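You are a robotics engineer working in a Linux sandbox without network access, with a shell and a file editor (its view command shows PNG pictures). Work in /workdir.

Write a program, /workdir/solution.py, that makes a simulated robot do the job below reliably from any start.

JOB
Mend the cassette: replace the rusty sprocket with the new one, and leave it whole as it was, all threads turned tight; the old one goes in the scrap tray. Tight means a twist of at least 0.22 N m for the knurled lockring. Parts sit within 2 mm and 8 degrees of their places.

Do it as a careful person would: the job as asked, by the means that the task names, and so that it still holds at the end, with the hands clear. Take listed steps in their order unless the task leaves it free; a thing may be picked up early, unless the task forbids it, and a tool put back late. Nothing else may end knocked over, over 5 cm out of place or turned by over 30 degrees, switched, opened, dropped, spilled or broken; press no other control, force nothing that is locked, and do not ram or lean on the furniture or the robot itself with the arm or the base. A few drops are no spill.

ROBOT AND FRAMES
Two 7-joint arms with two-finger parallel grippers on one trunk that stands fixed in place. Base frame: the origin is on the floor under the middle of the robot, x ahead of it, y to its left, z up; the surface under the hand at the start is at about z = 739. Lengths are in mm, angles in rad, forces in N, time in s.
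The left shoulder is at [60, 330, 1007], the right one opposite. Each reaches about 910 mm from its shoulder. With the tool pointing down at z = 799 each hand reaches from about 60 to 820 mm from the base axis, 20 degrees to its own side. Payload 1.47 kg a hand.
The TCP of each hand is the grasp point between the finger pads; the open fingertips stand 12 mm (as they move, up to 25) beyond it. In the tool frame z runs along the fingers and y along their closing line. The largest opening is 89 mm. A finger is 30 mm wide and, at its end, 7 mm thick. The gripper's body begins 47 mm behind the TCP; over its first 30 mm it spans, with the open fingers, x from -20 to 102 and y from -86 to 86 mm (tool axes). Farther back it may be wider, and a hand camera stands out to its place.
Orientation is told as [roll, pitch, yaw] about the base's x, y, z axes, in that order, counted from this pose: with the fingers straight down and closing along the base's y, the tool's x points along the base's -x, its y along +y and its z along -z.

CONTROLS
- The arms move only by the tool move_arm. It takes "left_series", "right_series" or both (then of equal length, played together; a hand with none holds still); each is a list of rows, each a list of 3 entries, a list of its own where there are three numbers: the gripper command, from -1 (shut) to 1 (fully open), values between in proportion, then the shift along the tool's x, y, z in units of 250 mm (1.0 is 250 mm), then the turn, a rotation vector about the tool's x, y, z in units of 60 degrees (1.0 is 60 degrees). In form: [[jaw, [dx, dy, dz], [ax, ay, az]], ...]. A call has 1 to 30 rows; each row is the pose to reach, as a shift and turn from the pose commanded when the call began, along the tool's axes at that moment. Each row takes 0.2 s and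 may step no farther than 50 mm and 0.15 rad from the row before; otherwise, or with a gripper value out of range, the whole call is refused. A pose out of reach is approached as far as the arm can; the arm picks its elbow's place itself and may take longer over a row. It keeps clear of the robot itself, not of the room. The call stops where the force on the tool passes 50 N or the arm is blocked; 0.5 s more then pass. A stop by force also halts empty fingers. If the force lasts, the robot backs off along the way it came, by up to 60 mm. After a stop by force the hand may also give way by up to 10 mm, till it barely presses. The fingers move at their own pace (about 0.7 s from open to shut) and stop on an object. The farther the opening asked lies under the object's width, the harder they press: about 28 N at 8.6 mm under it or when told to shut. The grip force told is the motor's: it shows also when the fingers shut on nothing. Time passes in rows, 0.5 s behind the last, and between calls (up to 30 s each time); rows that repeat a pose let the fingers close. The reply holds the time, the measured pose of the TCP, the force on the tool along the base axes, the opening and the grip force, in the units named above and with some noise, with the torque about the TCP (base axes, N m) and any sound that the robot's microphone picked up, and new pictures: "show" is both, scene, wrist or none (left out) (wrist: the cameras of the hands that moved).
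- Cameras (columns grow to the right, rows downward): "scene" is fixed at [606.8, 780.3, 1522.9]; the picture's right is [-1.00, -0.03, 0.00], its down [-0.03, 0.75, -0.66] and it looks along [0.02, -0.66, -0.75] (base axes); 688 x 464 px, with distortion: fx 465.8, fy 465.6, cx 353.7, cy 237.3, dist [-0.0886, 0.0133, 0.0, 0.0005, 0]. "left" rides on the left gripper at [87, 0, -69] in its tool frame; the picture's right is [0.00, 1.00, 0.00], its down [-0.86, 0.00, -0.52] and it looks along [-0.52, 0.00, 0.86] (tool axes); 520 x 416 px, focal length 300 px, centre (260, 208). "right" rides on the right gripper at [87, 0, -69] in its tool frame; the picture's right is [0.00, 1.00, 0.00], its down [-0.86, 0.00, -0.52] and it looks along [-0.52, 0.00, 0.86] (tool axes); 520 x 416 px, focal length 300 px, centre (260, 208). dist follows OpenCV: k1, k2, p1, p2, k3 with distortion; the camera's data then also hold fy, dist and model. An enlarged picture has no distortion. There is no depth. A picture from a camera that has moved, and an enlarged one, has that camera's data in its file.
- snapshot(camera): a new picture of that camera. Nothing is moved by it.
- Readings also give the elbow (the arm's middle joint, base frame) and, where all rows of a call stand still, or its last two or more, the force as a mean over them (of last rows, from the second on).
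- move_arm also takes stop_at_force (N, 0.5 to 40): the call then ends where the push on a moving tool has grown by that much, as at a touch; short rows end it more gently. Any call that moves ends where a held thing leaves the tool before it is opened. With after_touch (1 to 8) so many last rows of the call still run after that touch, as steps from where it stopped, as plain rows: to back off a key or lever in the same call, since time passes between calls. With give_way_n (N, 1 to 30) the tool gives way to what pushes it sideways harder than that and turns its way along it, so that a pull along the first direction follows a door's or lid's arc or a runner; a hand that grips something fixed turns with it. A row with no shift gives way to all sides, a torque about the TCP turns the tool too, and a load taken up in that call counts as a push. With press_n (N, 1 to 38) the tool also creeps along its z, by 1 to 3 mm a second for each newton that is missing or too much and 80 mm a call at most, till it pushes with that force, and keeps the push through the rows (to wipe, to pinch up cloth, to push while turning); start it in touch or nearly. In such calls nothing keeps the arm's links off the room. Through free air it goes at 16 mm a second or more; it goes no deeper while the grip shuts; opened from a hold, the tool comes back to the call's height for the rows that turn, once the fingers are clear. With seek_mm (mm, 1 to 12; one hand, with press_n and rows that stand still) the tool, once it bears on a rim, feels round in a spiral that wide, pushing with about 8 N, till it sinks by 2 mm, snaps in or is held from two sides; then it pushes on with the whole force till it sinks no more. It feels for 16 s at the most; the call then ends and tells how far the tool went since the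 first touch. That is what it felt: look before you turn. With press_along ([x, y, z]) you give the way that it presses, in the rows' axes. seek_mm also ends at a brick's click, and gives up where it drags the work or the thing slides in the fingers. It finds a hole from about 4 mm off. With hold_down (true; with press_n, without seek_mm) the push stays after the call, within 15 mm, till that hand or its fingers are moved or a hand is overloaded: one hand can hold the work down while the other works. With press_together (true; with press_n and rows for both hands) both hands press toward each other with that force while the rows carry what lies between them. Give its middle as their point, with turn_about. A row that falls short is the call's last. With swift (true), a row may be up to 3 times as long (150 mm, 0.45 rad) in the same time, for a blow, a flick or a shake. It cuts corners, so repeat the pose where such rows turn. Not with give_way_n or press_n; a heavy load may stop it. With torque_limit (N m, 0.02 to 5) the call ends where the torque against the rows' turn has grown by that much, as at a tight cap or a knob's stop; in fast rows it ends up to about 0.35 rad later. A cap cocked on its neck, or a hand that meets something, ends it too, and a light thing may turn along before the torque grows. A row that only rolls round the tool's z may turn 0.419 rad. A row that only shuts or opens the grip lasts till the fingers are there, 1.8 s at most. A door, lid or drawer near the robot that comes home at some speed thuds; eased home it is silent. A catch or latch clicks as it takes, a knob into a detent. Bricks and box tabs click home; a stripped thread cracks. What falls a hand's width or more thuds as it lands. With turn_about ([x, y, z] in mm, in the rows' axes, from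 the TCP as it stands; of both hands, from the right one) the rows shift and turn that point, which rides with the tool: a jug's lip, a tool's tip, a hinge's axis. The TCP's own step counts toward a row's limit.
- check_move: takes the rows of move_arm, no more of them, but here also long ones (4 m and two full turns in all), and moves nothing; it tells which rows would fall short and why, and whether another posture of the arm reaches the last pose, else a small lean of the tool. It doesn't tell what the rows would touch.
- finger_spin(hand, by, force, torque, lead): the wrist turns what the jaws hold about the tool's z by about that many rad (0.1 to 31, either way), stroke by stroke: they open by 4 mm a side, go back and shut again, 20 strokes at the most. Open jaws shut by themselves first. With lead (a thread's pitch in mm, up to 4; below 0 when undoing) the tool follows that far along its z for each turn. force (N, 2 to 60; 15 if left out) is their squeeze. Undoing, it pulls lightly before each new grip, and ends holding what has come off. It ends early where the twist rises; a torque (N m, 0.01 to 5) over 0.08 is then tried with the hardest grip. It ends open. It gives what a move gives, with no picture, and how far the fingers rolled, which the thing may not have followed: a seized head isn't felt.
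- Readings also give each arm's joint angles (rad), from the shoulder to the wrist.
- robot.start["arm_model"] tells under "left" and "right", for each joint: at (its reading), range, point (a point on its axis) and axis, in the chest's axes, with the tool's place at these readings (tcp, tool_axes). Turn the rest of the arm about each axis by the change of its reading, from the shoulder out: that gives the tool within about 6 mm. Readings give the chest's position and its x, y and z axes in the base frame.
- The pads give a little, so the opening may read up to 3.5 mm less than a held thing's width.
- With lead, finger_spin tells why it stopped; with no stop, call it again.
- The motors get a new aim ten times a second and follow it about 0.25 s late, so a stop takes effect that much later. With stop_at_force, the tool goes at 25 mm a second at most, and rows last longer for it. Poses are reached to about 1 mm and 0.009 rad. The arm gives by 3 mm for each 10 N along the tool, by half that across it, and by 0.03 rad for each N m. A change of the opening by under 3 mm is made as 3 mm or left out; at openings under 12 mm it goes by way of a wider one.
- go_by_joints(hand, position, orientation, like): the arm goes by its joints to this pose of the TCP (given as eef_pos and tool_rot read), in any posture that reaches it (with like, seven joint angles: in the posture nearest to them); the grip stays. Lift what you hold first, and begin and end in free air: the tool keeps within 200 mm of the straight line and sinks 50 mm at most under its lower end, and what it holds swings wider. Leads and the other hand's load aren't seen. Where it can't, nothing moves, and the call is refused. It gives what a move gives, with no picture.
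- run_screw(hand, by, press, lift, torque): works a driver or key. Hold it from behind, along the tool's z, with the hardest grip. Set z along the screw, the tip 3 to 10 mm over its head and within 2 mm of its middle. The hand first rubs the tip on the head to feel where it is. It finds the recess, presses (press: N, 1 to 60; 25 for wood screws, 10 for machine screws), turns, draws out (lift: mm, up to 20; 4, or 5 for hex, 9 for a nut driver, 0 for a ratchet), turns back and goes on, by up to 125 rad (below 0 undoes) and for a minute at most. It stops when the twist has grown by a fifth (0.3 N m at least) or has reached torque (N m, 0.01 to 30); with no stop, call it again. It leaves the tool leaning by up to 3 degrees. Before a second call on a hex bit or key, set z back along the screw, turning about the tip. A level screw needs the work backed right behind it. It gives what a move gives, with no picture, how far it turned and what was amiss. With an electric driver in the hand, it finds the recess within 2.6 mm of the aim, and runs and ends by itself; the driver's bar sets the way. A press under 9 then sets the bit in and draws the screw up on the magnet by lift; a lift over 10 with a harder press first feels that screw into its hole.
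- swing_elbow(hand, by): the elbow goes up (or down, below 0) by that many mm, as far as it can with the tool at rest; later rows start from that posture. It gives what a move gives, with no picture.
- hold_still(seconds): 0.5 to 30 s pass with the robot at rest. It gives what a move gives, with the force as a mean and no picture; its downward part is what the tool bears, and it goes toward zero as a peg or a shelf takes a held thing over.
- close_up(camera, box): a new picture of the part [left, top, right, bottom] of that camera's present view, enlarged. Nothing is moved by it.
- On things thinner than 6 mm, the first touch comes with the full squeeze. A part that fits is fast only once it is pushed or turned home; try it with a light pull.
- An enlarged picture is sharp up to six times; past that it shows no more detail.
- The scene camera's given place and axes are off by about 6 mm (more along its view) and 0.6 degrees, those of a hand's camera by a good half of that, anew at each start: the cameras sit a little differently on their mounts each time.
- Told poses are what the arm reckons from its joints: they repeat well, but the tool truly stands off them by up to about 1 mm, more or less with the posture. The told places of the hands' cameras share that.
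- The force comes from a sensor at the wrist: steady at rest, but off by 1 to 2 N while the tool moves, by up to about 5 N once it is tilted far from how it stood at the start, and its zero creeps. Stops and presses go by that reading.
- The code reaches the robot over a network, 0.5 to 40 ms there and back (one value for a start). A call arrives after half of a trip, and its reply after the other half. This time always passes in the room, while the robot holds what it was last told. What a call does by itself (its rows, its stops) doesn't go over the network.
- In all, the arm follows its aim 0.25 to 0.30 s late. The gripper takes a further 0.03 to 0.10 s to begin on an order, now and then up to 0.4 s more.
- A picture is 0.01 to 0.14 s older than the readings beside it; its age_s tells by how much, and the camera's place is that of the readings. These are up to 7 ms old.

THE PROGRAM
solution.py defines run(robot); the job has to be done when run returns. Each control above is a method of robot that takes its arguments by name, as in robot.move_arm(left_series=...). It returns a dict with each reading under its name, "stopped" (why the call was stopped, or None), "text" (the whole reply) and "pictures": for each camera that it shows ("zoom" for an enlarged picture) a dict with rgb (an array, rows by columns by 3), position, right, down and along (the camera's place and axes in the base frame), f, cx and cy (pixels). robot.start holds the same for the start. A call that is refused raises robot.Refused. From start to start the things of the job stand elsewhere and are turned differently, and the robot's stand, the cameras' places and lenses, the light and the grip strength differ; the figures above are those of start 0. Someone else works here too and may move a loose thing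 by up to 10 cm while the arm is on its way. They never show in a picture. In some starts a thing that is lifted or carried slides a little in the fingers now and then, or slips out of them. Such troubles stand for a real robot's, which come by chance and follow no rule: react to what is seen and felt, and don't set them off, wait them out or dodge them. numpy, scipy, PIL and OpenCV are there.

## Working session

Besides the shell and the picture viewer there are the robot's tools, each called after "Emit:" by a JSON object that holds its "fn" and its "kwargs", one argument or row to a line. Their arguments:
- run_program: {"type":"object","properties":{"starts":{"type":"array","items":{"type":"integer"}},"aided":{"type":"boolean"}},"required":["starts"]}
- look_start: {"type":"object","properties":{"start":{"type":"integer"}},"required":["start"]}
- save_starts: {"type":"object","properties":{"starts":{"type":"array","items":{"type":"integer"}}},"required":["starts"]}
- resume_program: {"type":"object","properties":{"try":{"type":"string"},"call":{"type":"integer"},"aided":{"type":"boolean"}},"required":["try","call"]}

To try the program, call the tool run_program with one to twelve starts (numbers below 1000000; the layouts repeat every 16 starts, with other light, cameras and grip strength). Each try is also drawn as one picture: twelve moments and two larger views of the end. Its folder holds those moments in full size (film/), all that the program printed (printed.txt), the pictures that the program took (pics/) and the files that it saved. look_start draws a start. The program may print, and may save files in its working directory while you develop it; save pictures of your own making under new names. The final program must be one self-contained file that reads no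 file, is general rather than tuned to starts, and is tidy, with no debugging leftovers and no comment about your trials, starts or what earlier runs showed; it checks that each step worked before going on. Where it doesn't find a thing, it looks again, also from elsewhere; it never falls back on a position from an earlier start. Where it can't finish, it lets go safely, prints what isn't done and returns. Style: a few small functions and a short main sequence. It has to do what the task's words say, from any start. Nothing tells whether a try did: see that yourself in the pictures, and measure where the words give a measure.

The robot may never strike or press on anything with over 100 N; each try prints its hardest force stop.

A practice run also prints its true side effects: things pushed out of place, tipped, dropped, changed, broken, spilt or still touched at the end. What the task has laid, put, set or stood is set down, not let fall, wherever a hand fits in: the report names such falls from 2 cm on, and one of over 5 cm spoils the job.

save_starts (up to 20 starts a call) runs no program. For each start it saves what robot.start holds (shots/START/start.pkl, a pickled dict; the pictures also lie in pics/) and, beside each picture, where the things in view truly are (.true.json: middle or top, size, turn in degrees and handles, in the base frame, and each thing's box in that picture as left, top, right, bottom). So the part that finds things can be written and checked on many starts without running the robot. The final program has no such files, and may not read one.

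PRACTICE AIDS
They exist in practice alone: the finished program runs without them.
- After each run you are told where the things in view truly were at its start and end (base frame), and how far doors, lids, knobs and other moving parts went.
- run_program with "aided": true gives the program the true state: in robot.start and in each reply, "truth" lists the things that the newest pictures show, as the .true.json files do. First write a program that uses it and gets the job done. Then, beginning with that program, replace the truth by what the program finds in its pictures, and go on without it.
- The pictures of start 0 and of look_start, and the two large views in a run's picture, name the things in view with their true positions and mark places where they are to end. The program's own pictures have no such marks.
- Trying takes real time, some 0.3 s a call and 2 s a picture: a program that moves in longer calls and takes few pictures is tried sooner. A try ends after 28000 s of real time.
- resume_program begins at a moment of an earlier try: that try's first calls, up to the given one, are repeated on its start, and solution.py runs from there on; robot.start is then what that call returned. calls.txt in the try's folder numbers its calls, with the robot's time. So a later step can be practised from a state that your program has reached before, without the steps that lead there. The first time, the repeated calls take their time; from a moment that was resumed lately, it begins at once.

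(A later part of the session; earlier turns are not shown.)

```bash
cd /workdir && cat src/c_vision.py src/d_arm.py
```

```text
# ---------------------------------------------------------------- vision

def sample(image, uv):
    uv = (uv - 0.5).astype(np.float32)
    return cv2.remap(image, uv[..., 0], uv[..., 1], cv2.INTER_LINEAR, borderMode=cv2.BORDER_REPLICATE)


def edge_field(image):
    """The direction of the edges as cosine and sine of the doubled angle, fading out where there is none."""
    gx, gy = (cv2.Scharr(image, cv2.CV_32F, *order) for order in ((1, 0), (0, 1)))
    xx, yy, xy = ((a * b).sum(2) for a, b in ((gx, gx), (gy, gy), (gx, gy)))
    noise = 8 * np.percentile((xx + yy)[xx + yy > 0], 25) + 0.003
    return np.dstack([yy - xx, -2 * xy]) / (xx + yy + np.float32(noise))[..., None]


class View:
    """A picture of the hand camera, with the camera's true pose and the scale of the parts."""

    def __init__(self, picture, mount, scale):
        self.told = Pose(np.array(picture["position"], float),
                         np.column_stack([picture["right"], picture["down"], picture["along"]]))
        self.camera, self.scale = self.told @ mount, scale
        self.f, self.centre = picture["f"], np.array([picture["cx"], picture["cy"]])
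        self.image = np.log(cv2.GaussianBlur(np.float32(picture["rgb"]), (0, 0), 1.0) + 20)
        self.field = edge_field(self.image)
        self.heeded = np.ones(self.image.shape[:2], np.float32)

    def project(self, points, camera=None):
        local = (camera or self.camera).inverse().apply(points)
        return self.centre + self.f * local[..., :2] / np.maximum(local[..., 2:], 1)

    def shows(self, uv):
        return np.all((uv > 2) & (uv < np.array(self.image.shape[1::-1]) - 2), -1)

    def pixel_size(self, position):
        return self.camera.inverse().apply(position)[2] / self.f

    def nearer(self, pose, share):
        return pose.moved(share * (self.camera.p - pose.p))

    def flatten(self, plane, half, cell):
        """The picture laid onto a plane, and which of its cells the picture covers."""
        steps = np.arange(-half, half + 1) * cell
        x, y = np.meshgrid(steps, steps)
        uv = self.project(plane.apply(np.dstack([x, y, 0 * x])))
        blur = max(0.5 * cell / self.pixel_size(plane.p), 0.3)
        return sample(cv2.GaussianBlur(self.image, (0, 0), blur), uv), self.shows(uv) & (sample(self.heeded, uv) > 0.5)

    def edges(self, shape, pose):
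        points, tangents = visible_edges(shape, pose.inverse().apply(self.camera.p) / self.scale)
        return points * self.scale, tangents

    def search(self, shape, guess, radius, turns=(0.0,)):
        """The best score and pose of the shape, shifted in the plane of the guess and turned in it."""
        size = max(plate.outer.max() for plate in shape) * self.scale
        plane = guess @ level(max(plate.top for plate in shape) * self.scale * UP)
        cell = max(0.35, 0.7 * self.pixel_size(plane.p), (radius + size) / 350)
        half, reach = int((size + 12) / cell), int(radius / cell)
        flat, covered = self.flatten(plane, half + reach, cell)
        field = edge_field(flat) * covered[..., None]
        eye, results = plane.inverse().apply(self.camera.p), []
        for angle in turns:
            pose = guess @ level((0, 0, 0), angle)
            points, tangents = self.edges(shape, pose)
            points = (plane.inverse() @ pose).apply(points)
            cells = np.round((eye + (points - eye) * eye[2] / (eye[2] - points[:, 2:])) / cell).astype(int)
            inside = np.abs(cells).max(1) <= half
            doubled = heading(2 * (np.arctan2(tangents[:, 1], tangents[:, 0]) + angle))
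            template = np.zeros((2 * half + 1, 2 * half + 1, 2), np.float32)
            np.add.at(template, (half + cells[inside, 1], half + cells[inside, 0]), doubled[inside, :2])
            _, score, _, (i, j) = cv2.minMaxLoc(cv2.matchTemplate(field, template / len(points), cv2.TM_CCORR))
            results.append((score, pose.moved(plane.R @ [(i - reach) * cell, (j - reach) * cell, 0])))
        score, pose = best(results)
        if radius > 5 and np.linalg.norm(pose.p - guess.p) > 2:
            return self.search(shape, pose, 5)      # the shape looks a little different from there
        return score, pose

    def outline(self, shape, pose):
        """The shape's edge points in view, their places in the picture and their directions there."""
        points, tangents = self.edges(shape, pose)
        uv = self.project(pose.apply(points))
        along = self.project(pose.apply(points + 0.1 * tangents)) - uv
        along /= np.linalg.norm(along, axis=1, keepdims=True)
        shown = self.shows(uv)
        return points[shown], uv[shown], along[shown]

    def ignore(self, shape, pose):
        """Leaves these edges out of later searches."""
        for u, v in self.outline(shape, pose)[1]:
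            cv2.circle(self.heeded, (int(u), int(v)), 2, 0, -1)

    def colours(self, pose, radius, angles=ANGLES[::30], z=0.0):
        return sample(self.image, self.project(pose.apply((radius * heading(angles) + z * UP) * self.scale))[None])[0]

    def match(self, shape, pose, reach):
        """Pairs each edge point with the nearest clear edge; gives the misfit as a function of the poses."""
        points, uv, along = self.outline(shape, pose)
        normals = along[:, ::-1] * [1, -1]
        offsets = np.linspace(-1, 1, 41) * max(2.0, reach / self.pixel_size(pose.apply(points.mean(0))))
        line = uv[:, None] + offsets[:, None] * normals[:, None]
        ahead, behind = (np.exp(sample(self.image, line + side * normals[:, None])) for side in (1, -1))
        contrast = np.linalg.norm((ahead - behind) / ahead.mean(1, keepdims=True), axis=2)
        peaks = contrast * (contrast >= cv2.dilate(contrast, np.ones((1, 7))))
        peaks[:, [0, -1]] = 0
        merit = peaks / (peaks + 0.06) * (1 - 0.5 * np.linspace(-1, 1, 41) ** 2)
        found = uv + offsets[merit.argmax(1), None] * normals
        weighted = normals * merit.max(1)[:, None]

        def misfit(at, camera=None, growth=1.0):
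            return ((self.project(at.apply(points * growth), camera) - found) * weighted).sum(1)
        return misfit

    def refine(self, shape, pose, rise=0.05, tilt=0.0005):
        """Fits the pose to the edges; rise and tilt tell how far its height and lean may be off."""
        spread = np.array([20, 20, rise, tilt, tilt, 0.1])
        x = np.zeros(6)

        def posed(x):
            return pose.moved(*np.split(x * spread, 2))
        for reach in (1.2, 0.8, 0.5, 0.4):
            misfit = self.match(shape, posed(x), reach)
            x = least_squares(lambda x: np.r_[soften(misfit(posed(x))), 3 * x], x, max_nfev=12).x
        return posed(x)

    def score(self, shape, pose):
        """How well the shape's edges show, from 0 to 1."""
        _, uv, along = self.outline(shape, pose)
        doubled = heading(2 * np.arctan2(along[:, 1], along[:, 0]))[:, :2]
        return (sample(self.field, uv[None])[0] * doubled).sum() / len(self.edges(shape, pose)[0])

    def locate(self, shape, guess, turns):
        """The score and pose of a shape near the guess, which may also lie higher, lower or aslant."""
        found, leans = [], 0.28 * heading(np.arange(0, 360, 45) * DEG)
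        for starts in ([guess], [self.nearer(guess, share / 100) for share in range(-9, 10, 3)],
                       [self.nearer(guess, share).moved(0, lean) for share in (-0.04, 0, 0.04) for lean in leans]):
            results = sorted((self.search(shape, start, 25, turns) for start in starts), key=lambda result: -result[0])
            for _, pose in results[:4]:
                for _ in range(2):
                    pose = self.refine(shape, pose, rise=5, tilt=0.15)
                found.append((self.score(shape, pose), pose))
            if best(found)[0] > 0.65:
                break
        return best(found)


def best(results):
    return max(results, key=lambda result: result[0])


def soften(misfit):
    return misfit / np.sqrt(1 + np.abs(misfit) / 0.7)


def find_rectangle(view, z, colour):
    """The pose of the squarest hand-sized patch of this colour that shows whole at this height, or None."""
    plane, half, cell = level((*view.camera.p[:2], z)), 330, 1.5
    flat, covered = view.flatten(plane, half, cell)
    inner = cv2.erode(np.uint8(covered), np.ones((5, 5)))
    record, found = 0.85, None
    for threshold in np.arange(0.1, 1.3, 0.05):
        mask = cv2.morphologyEx(np.uint8(covered & (flat @ colour > threshold)), cv2.MORPH_OPEN, np.ones((3, 3)))
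        for contour in cv2.findContours(mask, cv2.RETR_EXTERNAL, cv2.CHAIN_APPROX_SIMPLE)[0]:
            (i, j), (a, b), angle = cv2.minAreaRect(contour)
            if (95 < min(a, b) * cell and max(a, b) * cell < 175 and cv2.contourArea(contour) > 0.3 * a * b
                    and inner[contour[..., 1], contour[..., 0]].all()):
                squareness = cv2.contourArea(cv2.convexHull(contour)) / (a * b)
                if squareness > record:
                    record = squareness
                    found = plane @ level(((i - half) * cell, (j - half) * cell, 0), (angle + 90 * (b > a)) * DEG)
    log('rectangle', record, found and found.p)  #dbg
    return found


def find_free_spot(view, wish, stand):
    """The place nearest to the wished one where the table is bare and the hand clears the stand."""
    half, cell = 130, 2.0
    flat, covered = view.flatten(level(wish), half, cell)
    rough = cv2.morphologyEx(cv2.GaussianBlur(flat, (0, 0), 0.7), cv2.MORPH_GRADIENT, np.ones((3, 3))).max(2) > 0.16
    room = cell * cv2.distanceTransform(np.uint8(covered & ~rough), cv2.DIST_L2, 5)
    y, x = np.mgrid[-half:half + 1, -half:half + 1] * cell
    distance = np.hypot(wish[0] + x - stand[0], wish[1] + y - stand[1])
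    spot = np.argmax(10 * np.minimum(np.minimum(room, distance - 100), 62) - distance - 0.3 * np.hypot(x, y))
    log('spot', x.flat[spot], y.flat[spot], room.flat[spot])  #dbg
    return wish + (x.flat[spot], y.flat[spot], 0)


def turn_to_mark(view, pose, teeth):
    """The sprocket's pose turned by whole teeth to agree with its yellow mark; None if no mark shows."""
    angles = np.arange(teeth) * 2 * np.pi / teeth
    yellow = np.mean([view.colours(pose, radius, angles + MARK_ANGLE + side * DEG, SPROCKET)
                      for side in (-5, 0, 5) for radius in (18.0, 18.8, 19.5)], 0) @ [0.5, 0.5, -1]
    log('   mark', np.sort(yellow - np.median(yellow))[-2:], yellow.argmax())  #dbg
    return pose @ level((0, 0, 0), angles[yellow.argmax()]) if yellow.max() > np.median(yellow) + 0.25 else None


# ---------------------------------------------------------------- arm

SHOULDER = np.array([60.0, 330, 1007])
OPEN_POSTURE = [0, 0.4, 0, 1.3, 0, 1.3, -1.3]       # joint angles with room to all sides
STIFFNESS = np.array([2.7, 2.7, 1.4])               # N/mm, with the fingers down
PICTURE_CENTRE = np.array([260, 208])
HAND_CAMERA = Pose(np.array([87.0, 0, -69]), np.array([[0, -0.856, -0.517], [1, 0, 0], [0, -0.517, 0.856]]))


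def tip_length(opening):
    """How far the fingertips stand beyond the TCP; they swing forward as they shut."""
    return np.sqrt(55 ** 2 - (opening / 2 - 9) ** 2) - 30.04


def hand_points(opening):
    """Points on the fingers, the gripper's body and the camera, in the tool's frame."""
    fingers = [(x, side * (opening / 2 + y), z) for x in (-15, 0, 15) for side in (-1, 1) for y in (0, 9)
               for z in np.linspace(tip_length(opening), -47, 12)]
    body = [(x, y, z) for x in (-20, 20) for y in range(-72, 73, 12) for z in (-47, -62, -77)]
    return np.array(fingers + body + [(x, y, -47) for x in range(30, 103, 12) for y in (-24, 0, 24)])


def reachable(tool):
    x, y, z = tool.apply(-247 * UP) - SHOULDER
    return np.hypot(np.hypot(x, y) - 76 * abs(tool.R[2, 2]), z) < 645


def within_reach(tool):
    while not reachable(tool):
        tool = tool.moved(-2 * heading(bearing(tool.p - SHOULDER)))
    return tool


class Arm:
    """One arm with its camera, moved in the base frame."""

    def __init__(self, robot, side):
        self.robot, self.side = robot, side
        self.read(robot.hold_still(seconds=0.5))
        self.aim, self.opening = self.pose, 89
        self.mount, self.scale = level((0, 0, 0)), 1.0

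    def read(self, reply):
        position, rpy, self.width, self.force, self.torque = (
            np.array(reply[f"{self.side}_{name}"], float)
            for name in ("eef_pos", "tool_rot", "width", "wrist_force", "torque"))
        self.pose = Pose(position, Rotation.from_euler("xyz", rpy).as_matrix() @ FINGERS_DOWN)
        self.reply = reply  #dbg

    def follow(self, steps, **options):
        """Runs through shifts and turns in the tool's axes; tells whether it got to the end."""
        rows = [[self.opening / 44.5 - 1, list(shift / 250), list(rotation / (60 * DEG))] for shift, rotation in steps]
        reply = self.robot.move_arm(**{f"{self.side}_series": rows}, **options)
        self.read(reply)
        note(self, options)  #dbg
        arrived = not reply["stopped"] and "out of reach" not in reply["text"]
        self.aim = self.aim @ Pose(steps[-1][0], turn(steps[-1][1]))
        if "press_n" in options:
            self.aim.p[2] = self.pose.p[2] - self.force[2] / STIFFNESS[2]
        if not arrived:
            self.aim = self.pose
        if "left the tool" in str(reply["stopped"]):
            raise Trouble("the part slipped out of the fingers")
        if "passed its limit" in str(reply["stopped"]):
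            raise Trouble("the hand struck something")
        return arrived

    def move(self, goal, step=45, swing=0.14, rest=0, **options):
        """Moves the tool straight to the goal; tells whether it got there without a stop."""
        while True:
            way = self.aim.inverse() @ goal
            rotation = Rotation.from_matrix(way.R).as_rotvec()
            count = int(max(np.linalg.norm(way.p) / step, np.linalg.norm(rotation) / swing)) + 1
            shares = np.minimum(np.arange(1, count + rest + 1) / count, 1)[:30]
            arrived = self.follow([(way.p * share, rotation * share) for share in shares], **options)
            if shares[-1] == 1 or not arrived:
                return arrived

    def unfold(self, goal):
        """Goes to the goal in a posture far from the ends of the joints, where the arm can."""
        rpy = Rotation.from_matrix(goal.R @ FINGERS_DOWN).as_euler("xyz")
        try:
            self.read(self.robot.go_by_joints(hand=self.side, position=list(goal.p), orientation=list(rpy),
                                              like=OPEN_POSTURE))
            note(self, 'by joints')  #dbg
            self.aim = self.pose
        except self.robot.Refused as refusal:
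            print("No change of posture:", refusal)

    @property
    def holding(self):
        return self.opening == 0 and self.width > 1.5

    def lift(self, height, **options):
        return self.move(self.aim.moved(height * UP), **options)

    def advance(self, distance, **options):
        return self.move(self.aim @ level(distance * UP), **options)

    def spin(self, angle, swing=0.4, **options):
        """Rolls the wrist, anticlockwise as seen from above."""
        shares = np.linspace(0, 0.5, int(abs(angle) / 2 / swing) + 2)[1:]
        return all(self.follow([(0 * UP, -angle * share * UP) for share in shares], **options) for _ in range(2))

    def set_opening(self, opening):
        self.opening = min(float(opening), 89)
        self.move(self.aim)

    def settle(self, goal, across=0.5, along=1.5):
        """Goes to the goal and corrects what the readings show to be left."""
        self.move(goal, step=25, rest=2)
        for gain in (0.9, 0.6, 0.8, 0.5, 0.7, 0.4):
            shift, rotation = goal.p - self.pose.p, Rotation.from_matrix(goal.R @ self.pose.R.T).as_rotvec()
            if np.all(np.abs(shift) <= (across, across, along)) and np.abs(rotation).max() < 0.6 * DEG:
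                break
            self.move(self.aim.moved(gain * np.clip(shift, -4, 4), gain * rotation), rest=1)
        if np.linalg.norm(goal.p - self.pose.p) > 3:
            raise Trouble("the hand does not get to where it has to be")

    def touch_down(self, depth, force=3, step=1.0):
        """Sinks until the tool meets something; tells whether it did."""
        return not self.lift(-depth, step=step, stop_at_force=force)

    def feel_height(self, depth, push=1.2):
        """The height at which the fingertips bear on something."""
        if not self.touch_down(depth):
            raise Trouble("the fingers met nothing where a surface should be")
        self.lift(-push, rest=2)
        log('   felt', self.pose.p[2] - tip_length(self.width), self.force)  #dbg
        return self.pose.p[2] - tip_length(self.width)

    def view(self, target=None, size=0):
        """A picture, enlarged to this half size round the target where one is given."""
        if target is None:
            picture = self.robot.snapshot(camera=self.side)["pictures"][self.side]
        else:
            x, y, z = (self.pose @ HAND_CAMERA @ self.mount).inverse().apply(target)
            half = np.clip(size * 300 / z / 208, 1 / 6, 1) * PICTURE_CENTRE
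            middle = np.clip(PICTURE_CENTRE + 300 / z * np.array([x, y]), half, 2 * PICTURE_CENTRE - half)
            box = [int(round(value)) for value in (*(middle - half), *(middle + half))]
            picture = self.robot.close_up(camera=self.side, box=box)["pictures"]["zoom"]
        keep(self, picture)  #dbg
        return View(picture, self.mount, self.scale)
```

```bash
cd /workdir && cat src/e_job.py
```

```text
# ---------------------------------------------------------------- the bench and what is on it

WORK_YAW = 90 * DEG             # the wrist turns freely to both sides from here
YAW_RANGE = (25 * DEG, 315 * DEG)
GRIP_STEP = 22.5 * DEG          # parts sit squarely between the pads at these steps from their x axis
STROKE = 14 * GRIP_STEP         # of the wrist on the lockring
TIGHT = 0.22                    # N m
LOOKOUTS = [(x, y) for x in (650, 400) for y in (-100, 100, 300, 500)]
COMMON_GROUND = (430, 0)        # in easy reach of both hands
HELPER_REST = downward((300, -400, 1100), 0)
RED = np.array([1.0, -1.0, 0.0])


@dataclass(eq=False)
class Part:
    name: str
    shape: object               # gives its plates for a height of its underside
    seat: float                 # the height of its underside on the hub
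    width: float                # between the pads
    thickness: float
    reach: float                # of the fingertips below its underside, in a grip
    teeth: int = 0
    support: "Part" = None      # the ring on which a sprocket is parked, so that the pads get round its edge
    pose: Pose = None           # of the middle of its underside, where it was last known to be
    place: str = "hub"          # or "peg", "parked", "astray", "tray"
    overturned: bool = False

    def plates(self):
        return overturned_lockring() if self.overturned and not self.teeth else self.shape()

    def turns(self, span=14.0):
        return np.arange(-span, span + 0.1, 2.8) * DEG if self.teeth else (0.0,)


def sprocket_part(name, teeth, **more):
    return Part(f"{name} sprocket", partial(sprocket, teeth), FIRST_SEAT + (14 - teeth) * PITCH,
                2.9 + 4.02 * teeth, SPROCKET, 2.1, teeth, **more)


def spacer_part(name, row):
    return Part(f"{name} spacer", spacer, FIRST_SEAT + SPROCKET + row * PITCH, 40.6, SPACER, -0.2)


class Bench:
    """Knows where things are, and looks for them."""

    def __init__(self, robot):
        self.arm, self.helper = Arm(robot, "left"), Arm(robot, "right")
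        self.lockring = Part("lockring", lockring, LOCKRING_SEAT, 39.9, LOCKRING, -4.8)
        lower, upper = spacer_part("lower", 0), spacer_part("upper", 1)
        self.rusty, self.new = sprocket_part("rusty", 14), sprocket_part("new", 14, support=lower, place="peg")
        self.above = [lower, sprocket_part("13 tooth", 13, support=upper),
                      upper, sprocket_part("12 tooth", 12, support=self.lockring), self.lockring]
        self.parts = [self.rusty, self.new] + self.above
        self.stand, self.tray = level((600, 150, 739)), None
        self.held = None        # the pose of the carried part in the tool's frame

    def height(self, nominal):
        return self.stand.p[2] + nominal * self.arm.scale

    def on_axis(self, nominal):
        return self.stand.moved(nominal * self.arm.scale * UP)

    def off_axis(self, position):
        return np.linalg.norm((position - self.stand.p)[:2])

    def ground_under(self, position):
        return self.on_axis(SPLINE_TOP) if self.off_axis(position) < 30 else level((*position[:2], self.height(9)))

    def cassette(self):
        return bare_stand() + [plate for part in self.parts if part.place == "hub" for plate in part.shape(part.seat)]

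    def travel(self, goal):
        """Takes the tool to the goal over the top of everything."""
        arm, clear = self.arm, self.height(100) + 45
        yaws = np.array([arm.aim.yaw, goal.yaw]) % (2 * np.pi)
        if np.linalg.norm((goal.p - arm.aim.p)[:2]) > 40 or np.ptp(yaws) > 1:
            if arm.aim.p[2] < clear - 5:
                arm.lift(clear - arm.aim.p[2])
            above = within_reach(goal.moved(max(clear - goal.p[2], 0) * UP))
            if np.ptp(yaws) > 2.7:
                arm.move(within_reach(downward((arm.aim.p + above.p) / 2, yaws.mean())))
            if not arm.move(above):
                arm.unfold(above)
        arm.move(goal, rest=2)
        if np.linalg.norm(arm.aim.p - arm.pose.p) > 2.5:
            arm.aim = arm.pose

    def lookout(self, spot):
        tool = downward((0, 0, 0), WORK_YAW, 24 * DEG)
        return within_reach(tool.moved((*spot[:2], self.height(0) + 340) - tool.apply(HAND_CAMERA.p)))

    def lookouts(self, near):
        """Pictures of the table from above, the nearest to this place first."""
        for spot in [near] + sorted(LOOKOUTS, key=lambda spot: np.linalg.norm((spot - near[:2]) * (2, 1))):
            self.travel(self.lookout(spot))
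            yield self.arm.view()

    def free_spot(self, wish=None):
        wish = self.stand.p - 170 * heading(bearing(self.stand.p)) if wish is None else np.r_[wish, self.height(0)]
        return find_free_spot(next(self.lookouts(wish)), wish, self.stand.p)

    def find_tray(self):
        for view in self.lookouts((self.tray or self.stand).p):
            tray = find_rectangle(view, self.height(0) + 28, RED)
            if tray:
                self.tray = level((*tray.p[:2], self.height(0) + 4))
                return
        raise Trouble("the scrap tray is nowhere to be seen")

    def find_stand(self):
        """Finds the cassette by its largest sprocket, and then which way round it stands."""
        shape, largest = self.cassette(), sprocket(24, FIRST_SEAT - 4 * PITCH)
        for view in self.lookouts(self.stand.p):
            score, pose = best(view.search(largest, level((*view.camera.p[:2], self.height(rise))), 170,
                                           np.arange(0, 15, 3) * DEG) for rise in range(-30, 21, 10))
            if score < 0.25:
                continue
            view = self.arm.view(pose.p + 60 * UP, 85)
            _, pose = best(view.search(largest, view.nearer(pose, share / 100), 8) for share in range(-4, 5))
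            pose = view.refine(largest, pose, rise=20)
            turned = [pose @ level((0, 0, 0), tooth * 15 * DEG) for tooth in range(24)]
            score, pose = best((view.score(shape, pose), pose) for pose in turned)
            log('find_stand', _, np.sort([view.score(shape, p) for p in turned])[-3:], pose.p, pose.yaw / DEG)  #dbg
            if score > 0.3:
                self.stand = level((*pose.p[:2], self.height(0)), pose.yaw)
                return
        raise Trouble("the stand is nowhere to be seen")

    def sight_stand(self, yaw, rises=(0,)):
        """Hovers over the hub and measures where it stands now; gives the picture and the fitted pose."""
        shape = self.cassette()
        for _ in range(3):
            self.travel(within_reach(downward(self.on_axis(NOSE_TOP).p + 65 * UP, yaw)))
            view = self.arm.view(self.on_axis(70).p, 58)
            _, pose = best(view.search(shape, self.stand.moved(rise * UP), 25, (-0.04, 0, 0.04)) for rise in rises)
            pose = view.refine(shape, pose, rise=0.05 + np.ptp(rises))
            log('stand', _, view.score(shape, pose), pose.p, pose.yaw / DEG)  #dbg
            if view.score(shape, pose) > 0.3:
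                self.stand = level((*pose.p[:2], self.height(0)), pose.yaw)
                return view, pose
            self.find_stand()
        raise Trouble("the cassette does not show clearly")

    def calibrate(self, shots):
        """Finds how the camera sits on the hand from pictures taken while the wrist turned over the hub."""
        def posed(x):
            return self.stand.moved((x[0], x[1], 0), x[2] * DEG * UP), Pose(x[3:6], turn(x[6:] * DEG))

        def misfits(x):
            stand, mount = posed(x)
            return np.concatenate([soften(misfit(stand, view.told @ mount, self.arm.scale)) for view, misfit in shots]
                                  + [100 * HAND_CAMERA.R[2:] @ x[6:]])
        x = least_squares(misfits, np.zeros(9)).x
        log('calibrated', x, np.abs(misfits(x)).mean(), self.arm.scale * 100)  #dbg
        self.stand, self.arm.mount = posed(x)

    def survey(self):
        """Finds the things, and measures the table's height, the parts' scale and the camera's mount."""
        arm, shots = self.arm, []
        arm.unfold(downward((550, 200, 1020), WORK_YAW))
        self.find_stand()
        self.travel(downward(self.free_spot() + 45 * UP, WORK_YAW))
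        table = self.stand.p[2] = arm.feel_height(65)
        for yaw in (10, 130, 250, 90):
            view, seen = self.sight_stand(yaw * DEG, range(-20, 13, 4))
            shots.append((view, view.match(self.cassette(), seen, 0.5)))
        arm.scale = (view.camera.p[2] - table) / (view.camera.p[2] - seen.p[2])
        self.calibrate(shots)
        arm.set_opening(45 * arm.scale)
        arm.settle(downward(self.on_axis(NOSE_TOP).p + 33 * UP, WORK_YAW))
        scale = (arm.feel_height(22) - table) / SPLINE_TOP
        arm.lift(15)
        if abs(scale - arm.scale) > 0.05:
            raise Trouble("the cassette is not as high as it looks")
        arm.scale, arm.opening = scale, 89
        self.calibrate(shots)

    def crowding(self, points):
        """How near these points come to the cassette, the stand's base, the table and the parked parts."""
        x, y, z = self.stand.inverse().apply(points).T / self.arm.scale
        radius = np.hypot(x, y)
        solids = [[(114.5 - radius - z) / 1.4, z - 60, NOSE_TOP - z], [70 - abs(x), 60 - abs(y), BASE_TOP - z], [-z]]
        solids += [[30 - np.hypot(*(points - part.pose.p).T[:2]), 10 - z] for part in self.parts if part.place == "parked"]
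        return sum(max(np.min(depths, 0).max() + 4, 0) for depths in solids)

    def wrist_yaw(self, part):
        """Keeps the wrist near its middle, and the camera away from the stand beside a fallen part."""
        if part.place != "astray":
            yaw = WORK_YAW + wrap(part.pose.yaw - self.stand.yaw) / 2.5 * bool(part.teeth)
            return yaw + wrap(part.pose.yaw - yaw, GRIP_STEP)
        beside = 12 < self.off_axis(part.pose.p) < 170
        return np.clip(bearing(self.stand.p - part.pose.p) % (2 * np.pi), *YAW_RANGE) if beside else WORK_YAW

    def sight(self, part):
        """Hovers over where a loose part is thought to be and measures its pose; tells whether it is there."""
        for _ in range(3):
            before, yaw = part.pose.p, self.wrist_yaw(part)
            high = part.place == "astray" or self.off_axis(before) < 150
            z = max(before[2] + 68, self.height(100) + 45 if high else 0)
            self.travel(within_reach(downward((*before[:2], z), yaw) @ level((-30 if self.held else 0, 0, 0))))
            view = self.arm.view(before, 48)
            if not recognise(view, part) or self.mistaken(view, part):
                return False
            if np.linalg.norm(part.pose.p - before) < 12 and abs(self.wrist_yaw(part) - yaw) < 1:
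                break
        if part.teeth and part.pose.p[2] < self.height(1.6):
            part.place = "astray"
        return True

    def mistaken(self, view, part):
        """Whether what looks like the part is another part of its kind, or a peg of the same colour as its board."""
        face, around = (np.median(view.colours(part.pose, radius, z=part.thickness), 0)
                        for radius in (19.2, part.width / 2 + 8))
        log('   contrast', np.linalg.norm(face - around))  #dbg
        return np.linalg.norm(face - around) < 0.3 and not part.teeth and self.off_axis(part.pose.p) > 60 or any(
            other is not part and other.teeth == part.teeth and other.pose and other.place != "hub"
            and np.linalg.norm((other.pose.p - part.pose.p)[:2]) < 8 for other in self.parts)

    def resting_places(self, view):
        """The ways in which a part may lie, each as a pose and how far it may be shifted from it."""
        places = [(level((view.camera.p[0] + x, view.camera.p[1] + y, self.height(z))), 95)
                  for x in (-90, 90) for y in (-90, 90) for z in (2, 16)]
        on_hub, on_teeth, against_base = (1, 0, 94, 0, 18), (16, 25, 85, 0.75, 10), (4, 80, 9, 0.45, 70)
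        for count, radius, z, lean, shift in (on_hub, on_teeth, against_base):
            pose = level(np.array([radius, 0, z]) * self.arm.scale).moved(0, (0, lean, 0))
            places += [(self.stand @ level((0, 0, 0), 2 * np.pi * side / count) @ pose, shift) for side in range(count)]
        return places

    def likely_poses(self, view, part):
        shape, places = part.shape(), self.resting_places(view)[:None if part.place == "astray" else 8]
        for _ in range(12):
            score, part.pose = best(view.search(shape, pose, shift, part.turns()[::2]) for pose, shift in places)
            log('scan', score, part.pose.p, part.pose.tilt / DEG)  #dbg
            if score < (0.3 if part.teeth else 0.45):
                return
            view.ignore(shape, part.pose)
            if not self.mistaken(view, part):
                yield part.pose

    def find(self, part):
        """Looks for a part where it was last, then all over the table."""
        if part.place == "hub":
            self.sight_stand(WORK_YAW)
            part.pose = self.on_axis(part.seat)
            return
        last = part.pose
        if last and self.sight(part):
            return
        for view in self.lookouts((last or self.stand).p):
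            if any(self.sight(part) for _ in islice(self.likely_poses(view, part), 2)):
                return
        part.pose = last
        raise Trouble(f"the {part.name} is nowhere to be seen")


def recognise(view, part):
    """Looks for a part round its supposed pose, and notes how it lies; tells whether it is there."""
    score, pose = view.locate(part.shape(), part.pose, part.turns())
    overturned = False
    if score > 0.3 and part.shape is lockring:
        other_score, other_pose = view.locate(overturned_lockring(), pose, part.turns())
        log('   overturned', other_score, score)  #dbg
        if other_score > 0.75 * score:
            score, pose, overturned = max(score, other_score), other_pose, True
    log('sight', part.name, score, pose.p, pose.p - part.pose.p, pose.yaw / DEG, pose.tilt / DEG)  #dbg
    if score < 0.45:
        return False
    if part.teeth:
        marked = turn_to_mark(view, pose, part.teeth)
        pose, overturned = marked or pose, not marked
    part.pose, part.overturned = pose if pose.tilt > 3 * DEG else level(pose.p, pose.yaw), overturned
    return True
```

```bash
cd /workdir && cat src/f_hand.py; cat src/z_dbg.py
```

```text
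# ---------------------------------------------------------------- handling

def check_grip(arm, part):
    if abs(arm.width - part.width * arm.scale) > 2.5:
        raise Trouble(f"the {part.name} is not squarely in the fingers")


def grip_pose(arm, part, yaw, reach, pitch=0.0):
    """The tool's pose with the pads round the part's edge; a pitched hand grips with the pads' corners."""
    return (part.pose @ downward(-reach * arm.scale * UP, yaw - part.pose.yaw, pitch)
            @ level((14 * np.sign(pitch), 0, -tip_length(part.width * arm.scale))))


def plan_grip(bench, part, mishaps):
    """The squarest grip on a fallen part that is in reach and has room; it varies after each mishap."""
    arm, options = bench.arm, []
    lies_flat = part.teeth and part.pose.tilt < 10 * DEG and bench.off_axis(part.pose.p) > 30
    hand = hand_points(part.width * arm.scale + 6)
    for step, whim in enumerate(np.random.default_rng(mishaps).random(16) * 0.25 * max(mishaps - 1, 0)):
        for pitch in (0, 0.15, 0.3, 0.5, 0.75)[bool(lies_flat):]:
            tool = grip_pose(arm, part, part.pose.yaw + step * GRIP_STEP, 0, pitch)
            yaw = tool.yaw % (2 * np.pi)
            if YAW_RANGE[0] < yaw < YAW_RANGE[1] and reachable(tool) and reachable(tool @ level(-60 * UP)):
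                cost = 0.15 * bench.crowding(tool.apply(hand)) + 1.5 * pitch + 0.6 * tool.tilt
                options.append((-cost - whim - 0.05 * abs(yaw - bench.wrist_yaw(part)), tool))
    if not options:
        raise Trouble(f"the {part.name} is out of reach")
    log('plan', best(options)[0], best(options)[1].yaw / DEG, best(options)[1].tilt / DEG, (part.pose.inverse() @ best(options)[1]).tilt)  #dbg
    return best(options)[1]


def reach_for_fallen(bench, part, mishaps):
    """Feels its way to a fallen part, until the fingertips are past its edge or on what it lies on."""
    arm, grip, normal = bench.arm, plan_grip(bench, part, mishaps), part.pose.R[:, 2]
    near = grip.moved((part.thickness + 4) * normal)
    far = near @ level(-45 * UP)
    bench.travel(within_reach(far.moved(max(bench.height(100) + 45 - far.p[2], 0) * UP)))
    if not all(arm.move(goal, step=5, stop_at_force=4) for goal in (far, near)):
        raise Trouble(f"something is in the way to the {part.name}")
    arm.settle(near)
    if not arm.move(arm.aim.moved(-(part.thickness + 9) * normal), step=1, stop_at_force=3):
        arm.move(arm.aim.moved(-0.5 * normal), rest=1)
    return grip


def reach_for_placed(bench, part):
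    arm, reach = bench.arm, 5 if part.place == "peg" else part.reach
    grip, clearance = grip_pose(arm, part, bench.wrist_yaw(part), reach), part.thickness + max(1.6 * reach, 0) + 3
    arm.settle(grip.moved(clearance * UP))
    if part.shape is spacer:
        arm.touch_down(clearance + 4)
        arm.lift(-0.5, rest=1)
    elif not arm.touch_down(clearance, step=2):
        arm.settle(grip, 0.7, 0.5)
    return grip


def grasp(bench, part, mishaps):
    arm = bench.arm
    arm.opening = part.width * arm.scale + 6
    grip = reach_for_fallen(bench, part, mishaps) if part.place == "astray" else reach_for_placed(bench, part)
    log('depth', (arm.pose.p - grip.p) @ part.pose.R)  #dbg
    if (arm.pose.p - grip.p) @ part.pose.R[:, 2] > 3 + part.thickness / 4:
        raise Trouble(f"the fingers do not get round the {part.name}")
    arm.set_opening(0)
    check_grip(arm, part)
    bench.held = arm.pose.inverse() @ part.pose
    log('grasped', part.name, float(arm.width) / arm.scale, bench.held.p, arm.force)  #dbg


def measure_held(bench, part):
    """Measures how the part lies between the fingers now."""
    arm, shape = bench.arm, part.plates()
    check_grip(arm, part)
    guess = arm.pose @ bench.held
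    view = arm.view(guess.p + part.thickness * UP, 0.5 * part.width + 6)
    for rises, tilts, span in (((0,), (0,), 5.6), (range(-3, 13, 3), (-0.3, -0.15, 0, 0.15, 0.3), 11.2)):
        _, pose = best(view.search(shape, guess.moved(rise * UP, tilt * arm.pose.R[:, 1]), 18, part.turns(span))
                       for rise in rises for tilt in tilts)
        for _ in range(2):
            pose = view.refine(shape, pose, rise=3, tilt=0.1)
        new = arm.pose.inverse() @ pose  #dbg
        log('held', part.name, view.score(shape, pose), new.p, new.p - bench.held.p, Rotation.from_matrix(new.R @ bench.held.R.T).as_rotvec() / DEG)  #dbg
        if view.score(shape, pose) > 0.4:
            bench.held = arm.pose.inverse() @ pose
            return
    raise Trouble(f"the {part.name} does not show clearly in the fingers")


def tool_for(bench, part, target):
    """The tool's pose that puts the held part at the target; a ring may lie there any way round."""
    tool = target @ bench.held.inverse()
    return tool if part.teeth else target @ level((0, 0, 0), WORK_YAW - tool.yaw) @ bench.held.inverse()


def release(bench, part, place):
    arm = bench.arm
    pose = arm.pose @ bench.held
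    part.pose, part.place, bench.held = level(pose.p, pose.yaw), place, None
    log('released', part.name, part.pose.p, part.pose.p[2] - bench.height(0))  #dbg
    arm.set_opening(arm.width + 9)


def lever_off_peg(bench):
    """Tips the held sprocket over its peg's shoulder; a straight pull would lift the light board with it."""
    arm = bench.arm
    upright, unloaded = arm.aim, arm.force[2]
    for side, press in ((1, 6), (-1, 6), (1, 10), (-1, 10)):
        shoulder = level(bench.held.p + (0, 19 * side, 0))
        arm.move(arm.aim, rest=4, press_n=press)
        arm.move(arm.aim @ shoulder.moved(0, (11 * DEG * side, 0, 0)) @ shoulder.inverse(), swing=0.02, press_n=press)
        arm.lift(8 + press, step=3, rest=3)
        log('levered', arm.force[2] - unloaded, arm.pose.p - upright.p)  #dbg
        arm.aim = arm.pose
        if arm.force[2] > unloaded - 1.2:
            return
        arm.move(upright, step=2, swing=0.04)
    raise Trouble("the new sprocket is stuck on its peg")


def regrip_lockring(bench, yaw, rise):
    """Lets go of the lockring, turns the wrist to this yaw and grips again, this far above the seat."""
    arm, ring = bench.arm, bench.lockring
    arm.set_opening(ring.width * arm.scale + 8)
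    arm.spin(yaw - arm.aim.yaw % (2 * np.pi))
    arm.aim = arm.pose
    ring.pose = bench.on_axis(LOCKRING_SEAT + np.clip(rise, 0, 3))
    arm.settle(grip_pose(arm, ring, yaw, ring.reach), 0.5, 0.8)
    arm.set_opening(0)
    check_grip(arm, ring)
    bench.held = arm.pose.inverse() @ ring.pose


def unscrew(bench):
    arm = bench.arm
    for count in range(10):
        regrip_lockring(bench, 10 * DEG, count * 0.85)
        arm.spin(STROKE, swing=0.3 if count else 0.15)
        seated = arm.pose.p[2]
        if arm.lift(9, step=1.5, stop_at_force=4) and arm.pose.p[2] > seated + 6:
            log('unscrewed', count)  #dbg
            return
    raise Trouble("the lockring does not come off")


def pick_up(bench, part, mishaps):
    """Takes the part from wherever it is and lifts it free."""
    arm = bench.arm
    grasp(bench, part, mishaps)
    if part.place == "peg":
        lever_off_peg(bench)
    elif part is bench.lockring and bench.off_axis(part.pose.p) < 2 and not (part.overturned or part.pose.tilt):
        unscrew(bench)
    elif part.place != "parked" and not arm.advance(-20 if part.place == "hub" else -50, step=3, stop_at_force=10):
        raise Trouble(f"the {part.name} is stuck")
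    part.place = "astray"


def park(bench, part, spot):
    """Sets a ring on this spot of the mat, or a sprocket on its ring."""
    arm = bench.arm
    if part.support:
        bench.find(part.support)
        spot = part.support.pose.p + part.support.thickness * arm.scale * UP
    bench.travel(downward(spot + 68 * UP, WORK_YAW))
    measure_held(bench, part)
    arm.settle(level(spot + 6 * UP, (arm.pose @ bench.held).yaw) @ bench.held.inverse(), 1.0)
    arm.touch_down(30)
    check_grip(arm, part)
    release(bench, part, "parked")


def turn_over(bench, part, spot):
    """Passes the part to the other hand, fingertips to fingertips, which sets it down other side up."""
    arm, helper = bench.arm, bench.helper
    bench.travel(downward(spot + 160 * UP, WORK_YAW))
    measure_held(bench, part)
    middle = bench.held @ level(part.thickness / 2 * arm.scale * UP)
    middle = middle @ level((0, 0, 0), middle.inverse().yaw - WORK_YAW)
    meeting = Pose(np.r_[COMMON_GROUND, bench.height(170)], turn((-90 * DEG, 0, 0)))
    beyond = tip_length(arm.width) - 6
    taking = meeting @ level(-beyond * UP, np.pi)
    arm.settle(meeting @ middle.inverse())
    helper.unfold(taking @ level(-120 * UP))
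    helper.opening = arm.width + 14
    helper.settle(taking @ level(-25 * UP))
    if helper.advance(25, step=3, stop_at_force=5):
        helper.set_opening(0)
    log('handover', helper.width, arm.width, helper.force, arm.force)  #dbg
    if abs(helper.width - arm.width) < 4:
        release(bench, part, "astray")
        part.pose, part.overturned = level(spot), False
        arm.advance(-50, step=10)
        arm.move(downward((400, 400, bench.height(260)), WORK_YAW))
        helper.move(downward(spot + (beyond + 15) * UP, 0), step=25, rest=2)
        helper.touch_down(30)
    withdraw_helper(bench)
    if bench.held:
        raise Trouble(f"the other hand does not get hold of the {part.name}")


def withdraw_helper(bench):
    helper = bench.helper
    if np.linalg.norm(helper.aim.p - HELPER_REST.p) > 20:
        helper.set_opening(helper.width + 10)
        helper.advance(-130, step=20)
        helper.move(HELPER_REST)


def scrap(bench, part):
    """Sets the part down in the tray, with the hand leaning outward as far as the distance needs."""
    arm = bench.arm
    for _ in range(3):
        floor = bench.tray.p
        tools = (downward(floor, bearing(SHOULDER - floor), lean) @ level(-bench.held.p)
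                 for lean in np.arange(0, 60, 3) * DEG)
        tool = next((tool for tool in tools if reachable(tool.moved(90 * UP))), None)
        if not tool:
            raise Trouble("the scrap tray is out of reach")
        bench.travel(tool.moved(65 * UP))
        view = arm.view()
        near_half = floor + 35 * heading(bearing(floor - SHOULDER) + np.linspace(-1.3, 1.3, 9))
        redness = sample(view.image, view.project(near_half)[None])[0] @ RED
        log('tray', redness, tool.tilt / DEG)  #dbg
        if redness.min() > 0.3 and not arm.touch_down(48 - 30 * np.sin(tool.tilt), step=3) and arm.touch_down(30):
            check_grip(arm, part)
            return release(bench, part, "tray")
        bench.find_tray()
    raise Trouble("the way into the scrap tray is not free")


def slide_on(bench, part):
    """Lowers the held part over the hub, working it about where it catches; tells whether it went on."""
    arm, seat = bench.arm, bench.height(part.seat)
    bench.sight_stand(tool_for(bench, part, bench.stand).yaw)
    measure_held(bench, part)
    if bench.held.tilt > 8 * DEG:
        raise Trouble(f"the {part.name} lies askew in the fingers")
    arm.settle(tool_for(bench, part, bench.on_axis(NOSE_TOP + 2.5)), 0.4, 1.0)
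    engaged = seat + 4.2 if part is bench.lockring else max(seat + 0.9, bench.height(SPLINE_TOP - 3.5))
    unloaded = arm.force
    arm.touch_down(bench.height(NOSE_TOP) + 7 - seat, force=4, step=1.2)
    for radius in (0.6, 1.0, 1.4, 1.8):
        log('gap', part.name, radius, (arm.pose @ bench.held).p - bench.on_axis(part.seat).p, wrap((arm.pose @ bench.held).yaw - bench.stand.yaw) / DEG, arm.force - unloaded)  #dbg
        if (arm.pose @ bench.held).p[2] < engaged - (0.6 if radius < 1 else 0):
            return True
        relief = (arm.force - unloaded) / STIFFNESS * (1, 1, 0) @ arm.aim.R
        swell = np.r_[radius * np.sin(np.linspace(0, 3, 16)) ** 0.5, 0, 0, 0]
        arm.follow([(relief + size * heading(0.9 * row), 2.2 * DEG * size * np.sin(1.4 * row) * UP)
                    for row, size in enumerate(swell)], press_n=5)
    return (arm.pose @ bench.held).p[2] < engaged


def press_home(bench, part, opening):
    """Presses on a mounted part with the fingertips, and tells by how much it stands proud of its seat."""
    arm, top = bench.arm, part.seat + part.thickness
    arm.lift(22, rest=1)
    arm.aim, arm.opening = arm.pose, opening * arm.scale
    arm.settle(downward(bench.on_axis(max(top, NOSE_TOP) + 3).p + tip_length(arm.opening) * UP, arm.aim.yaw), 0.7)
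    for _ in range(3):
        proud = arm.feel_height(28, push=3) - bench.height(top)
        log('proud', part.name, proud)  #dbg
        if proud < 0.7:
            break
    arm.lift(25)
    return proud


def mount(bench, part):
    if not any(slide_on(bench, part) for _ in range(3)):
        raise Trouble(f"the {part.name} does not go onto the hub")
    check_grip(bench.arm, part)
    if part is bench.lockring:
        tighten(bench)
    release(bench, part, "astray")
    if part.shape is not spacer and abs(press_home(bench, part, 40 if part.teeth else 26)) > 0.9:
        raise Trouble(f"the {part.name} is not home")
    part.place = "hub"


def tighten(bench):
    """Runs the held lockring down its thread, then twists it tight."""
    arm = bench.arm
    arm.lift(arm.pose.p[2] - 1.5 - arm.aim.p[2])
    arm.spin(10 * DEG - WORK_YAW, swing=0.15, torque_limit=0.15)
    for count in range(7):
        regrip_lockring(bench, 10 * DEG + STROKE, 2.5 - count * 0.85)
        arm.lift(-1)
        if not arm.spin(-STROKE, swing=0.2, torque_limit=0.12):
            break
    else:
        raise Trouble("the lockring does not take the thread")
    for yaw in (0, 8, 16):
        regrip_lockring(bench, 150 * DEG + wrap(arm.pose.yaw - 150 * DEG, GRIP_STEP) + yaw * DEG, 0)
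        idle, twist = arm.torque[2], 0
        for _ in range(11):
            arm.move(arm.aim.moved(0, -(3 + 40 * max(0.25 - twist, 0)) * DEG * UP), swing=0.05, rest=2)
            twist = max(twist, arm.torque[2] - idle)
            if twist > 1.45 * TIGHT:
                break
        log('tight', count, _, twist, idle)  #dbg
        if twist > 1.2 * TIGHT:
            return
    raise Trouble("the lockring does not come tight")


def let_go(bench, part):
    """Empties the hands safely after a mishap, and takes them clear."""
    arm = bench.arm
    withdraw_helper(bench)
    arm.move(arm.aim, rest=2)
    if bench.held:
        part.pose = bench.ground_under((arm.pose @ bench.held).p)
        if arm.holding and part.place == "astray":
            bench.travel(downward(bench.free_spot() + 68 * UP, WORK_YAW))
            arm.touch_down(60, step=2)
            release(bench, part, "astray")
    bench.held = None
    arm.set_opening(arm.width + 9)
    if arm.pose.tilt > 10 * DEG:
        arm.advance(-45, step=10)
    arm.lift(max(bench.height(100) + 45 - arm.pose.p[2], 0), rest=2)
    arm.aim = arm.pose


def next_leg(bench, part, goal):
    """What to do with the part once it is in the hand; a fallen part is first put straight."""
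    if goal == "tray":
        return scrap
    if part.overturned:
        return partial(turn_over, spot=bench.free_spot(COMMON_GROUND))
    if goal == "parked" or part.place == "astray":
        return partial(park, spot=None if part.support else bench.free_spot())
    return mount


def bring(bench, part, goal):
    """Brings a part to its goal; starts over where it slips or will not go."""
    mishaps = 0
    for _ in range(16):
        save_state(bench, part, goal)  #dbg
        try:
            if mishaps:
                let_go(bench, part)
            overturned, deliver = part.overturned, next_leg(bench, part, goal)
            bench.arm.opening = 89
            bench.find(part)
            if part.overturned == overturned:
                pick_up(bench, part, mishaps)
                deliver(bench, part)
            if part.place == goal:
                return
        except Trouble as trouble:
            print(f"Mishap with the {part.name}: {trouble}.")
            log('MISHAP', part.name, trouble)  #dbg
            mishaps += 1
    let_go(bench, part)
    raise Trouble(f"the {part.name} did not get to its place ({goal})")


def run(robot):
    bench = Bench(robot)
    try:
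        bench.helper.move(HELPER_REST)
        bench.survey()
        bench.find(bench.new)
        bench.find_tray()
        for part in reversed(bench.above):
            bring(bench, part, "parked")
        bring(bench, bench.rusty, "tray")
        for part in [bench.new] + bench.above:
            bring(bench, part, "hub")
        print("The cassette is mended and the rusty sprocket is in the scrap tray.")
    except (Trouble, robot.Refused) as trouble:
        print(f"Not finished: {trouble}.")
    with suppress(Trouble, robot.Refused):
        bench.travel(bench.lookout(bench.stand.p - (100, 0, 0)))
    bench.arm.view()  #dbg
import pickle, time
np.set_printoptions(precision=2, suppress=True, linewidth=200)
LOG = open('log.txt', 'w'); COUNT = [0]
def log(*a):
    print(*[round(float(x), 2) if isinstance(x, (float, np.floating)) else x for x in a], file=LOG, flush=True)
def note(a, options):
    r = a.reply
    ex = [l for l in r['text'].split('\n') if not l.startswith(('left_', 'right_', 'chest', 'time')) and 'mean' not in l and 'allow' not in l and 'so far' not in l and l.strip()]
    log(f"      t={r['time']:.1f}", a.pose.p, f"yaw={a.pose.yaw/DEG:.1f} w={a.width}", a.force, f"Tz={a.torque[2]}", np.round(r[a.side+'_joint angles'],1)[[0,1,6]], options or '', ' | '.join(ex).replace('the force on the tool changed by as much as was asked','F').replace('(left hand)','').split('; the commanded')[0][:220])
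def keep(a, picture):
    COUNT[0] += 1
    pickle.dump(dict(pic=picture, tool=(a.pose.p, a.pose.R), width=a.width, mount=(a.mount.p, a.mount.R), scale=a.scale), open(f'v{COUNT[0]:03d}.pkl', 'wb'))
    log('   picture', COUNT[0])
def save_state(bench, part, goal):
    COUNT.append(0); a = bench.arm; P = lambda p: p and (p.p.tolist(), p.R.tolist())
    log('STATE', len(COUNT) - 1, part.name, part.place, '->', goal, 't=%.1f' % max(a.reply['time'], bench.helper.reply['time']))
    open(f'state{len(COUNT) - 1}.txt', 'w').write(repr(dict(time=a.reply['time'], mount=P(a.mount), scale=float(a.scale), stand=P(bench.stand), tray=P(bench.tray), opening=float(a.opening),
        parts={p.name: (P(p.pose), p.place, bool(p.overturned)) for p in bench.parts}, part=part.name, goal=goal)))
def load_state(robot, s):
    b = Bench(robot); P = lambda p: p and Pose(np.array(p[0]), np.array(p[1])); N = {p.name: p for p in b.parts}
    b.arm.mount, b.arm.scale, b.stand, b.tray, b.arm.opening = P(s['mount']), s['scale'], P(s['stand']), P(s['tray']), s['opening']
    steps = [(p, 'parked') for p in b.above[::-1]] + [(b.rusty, 'tray')] + [(p, 'hub') for p in [b.new] + b.above]
    for n, (p, place, o) in s['parts'].items(): N[n].pose, N[n].place, N[n].overturned = P(p), place, o
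    return b, steps[[(p.name, d) for p, d in steps].index((s['part'], s['goal'])):]
```

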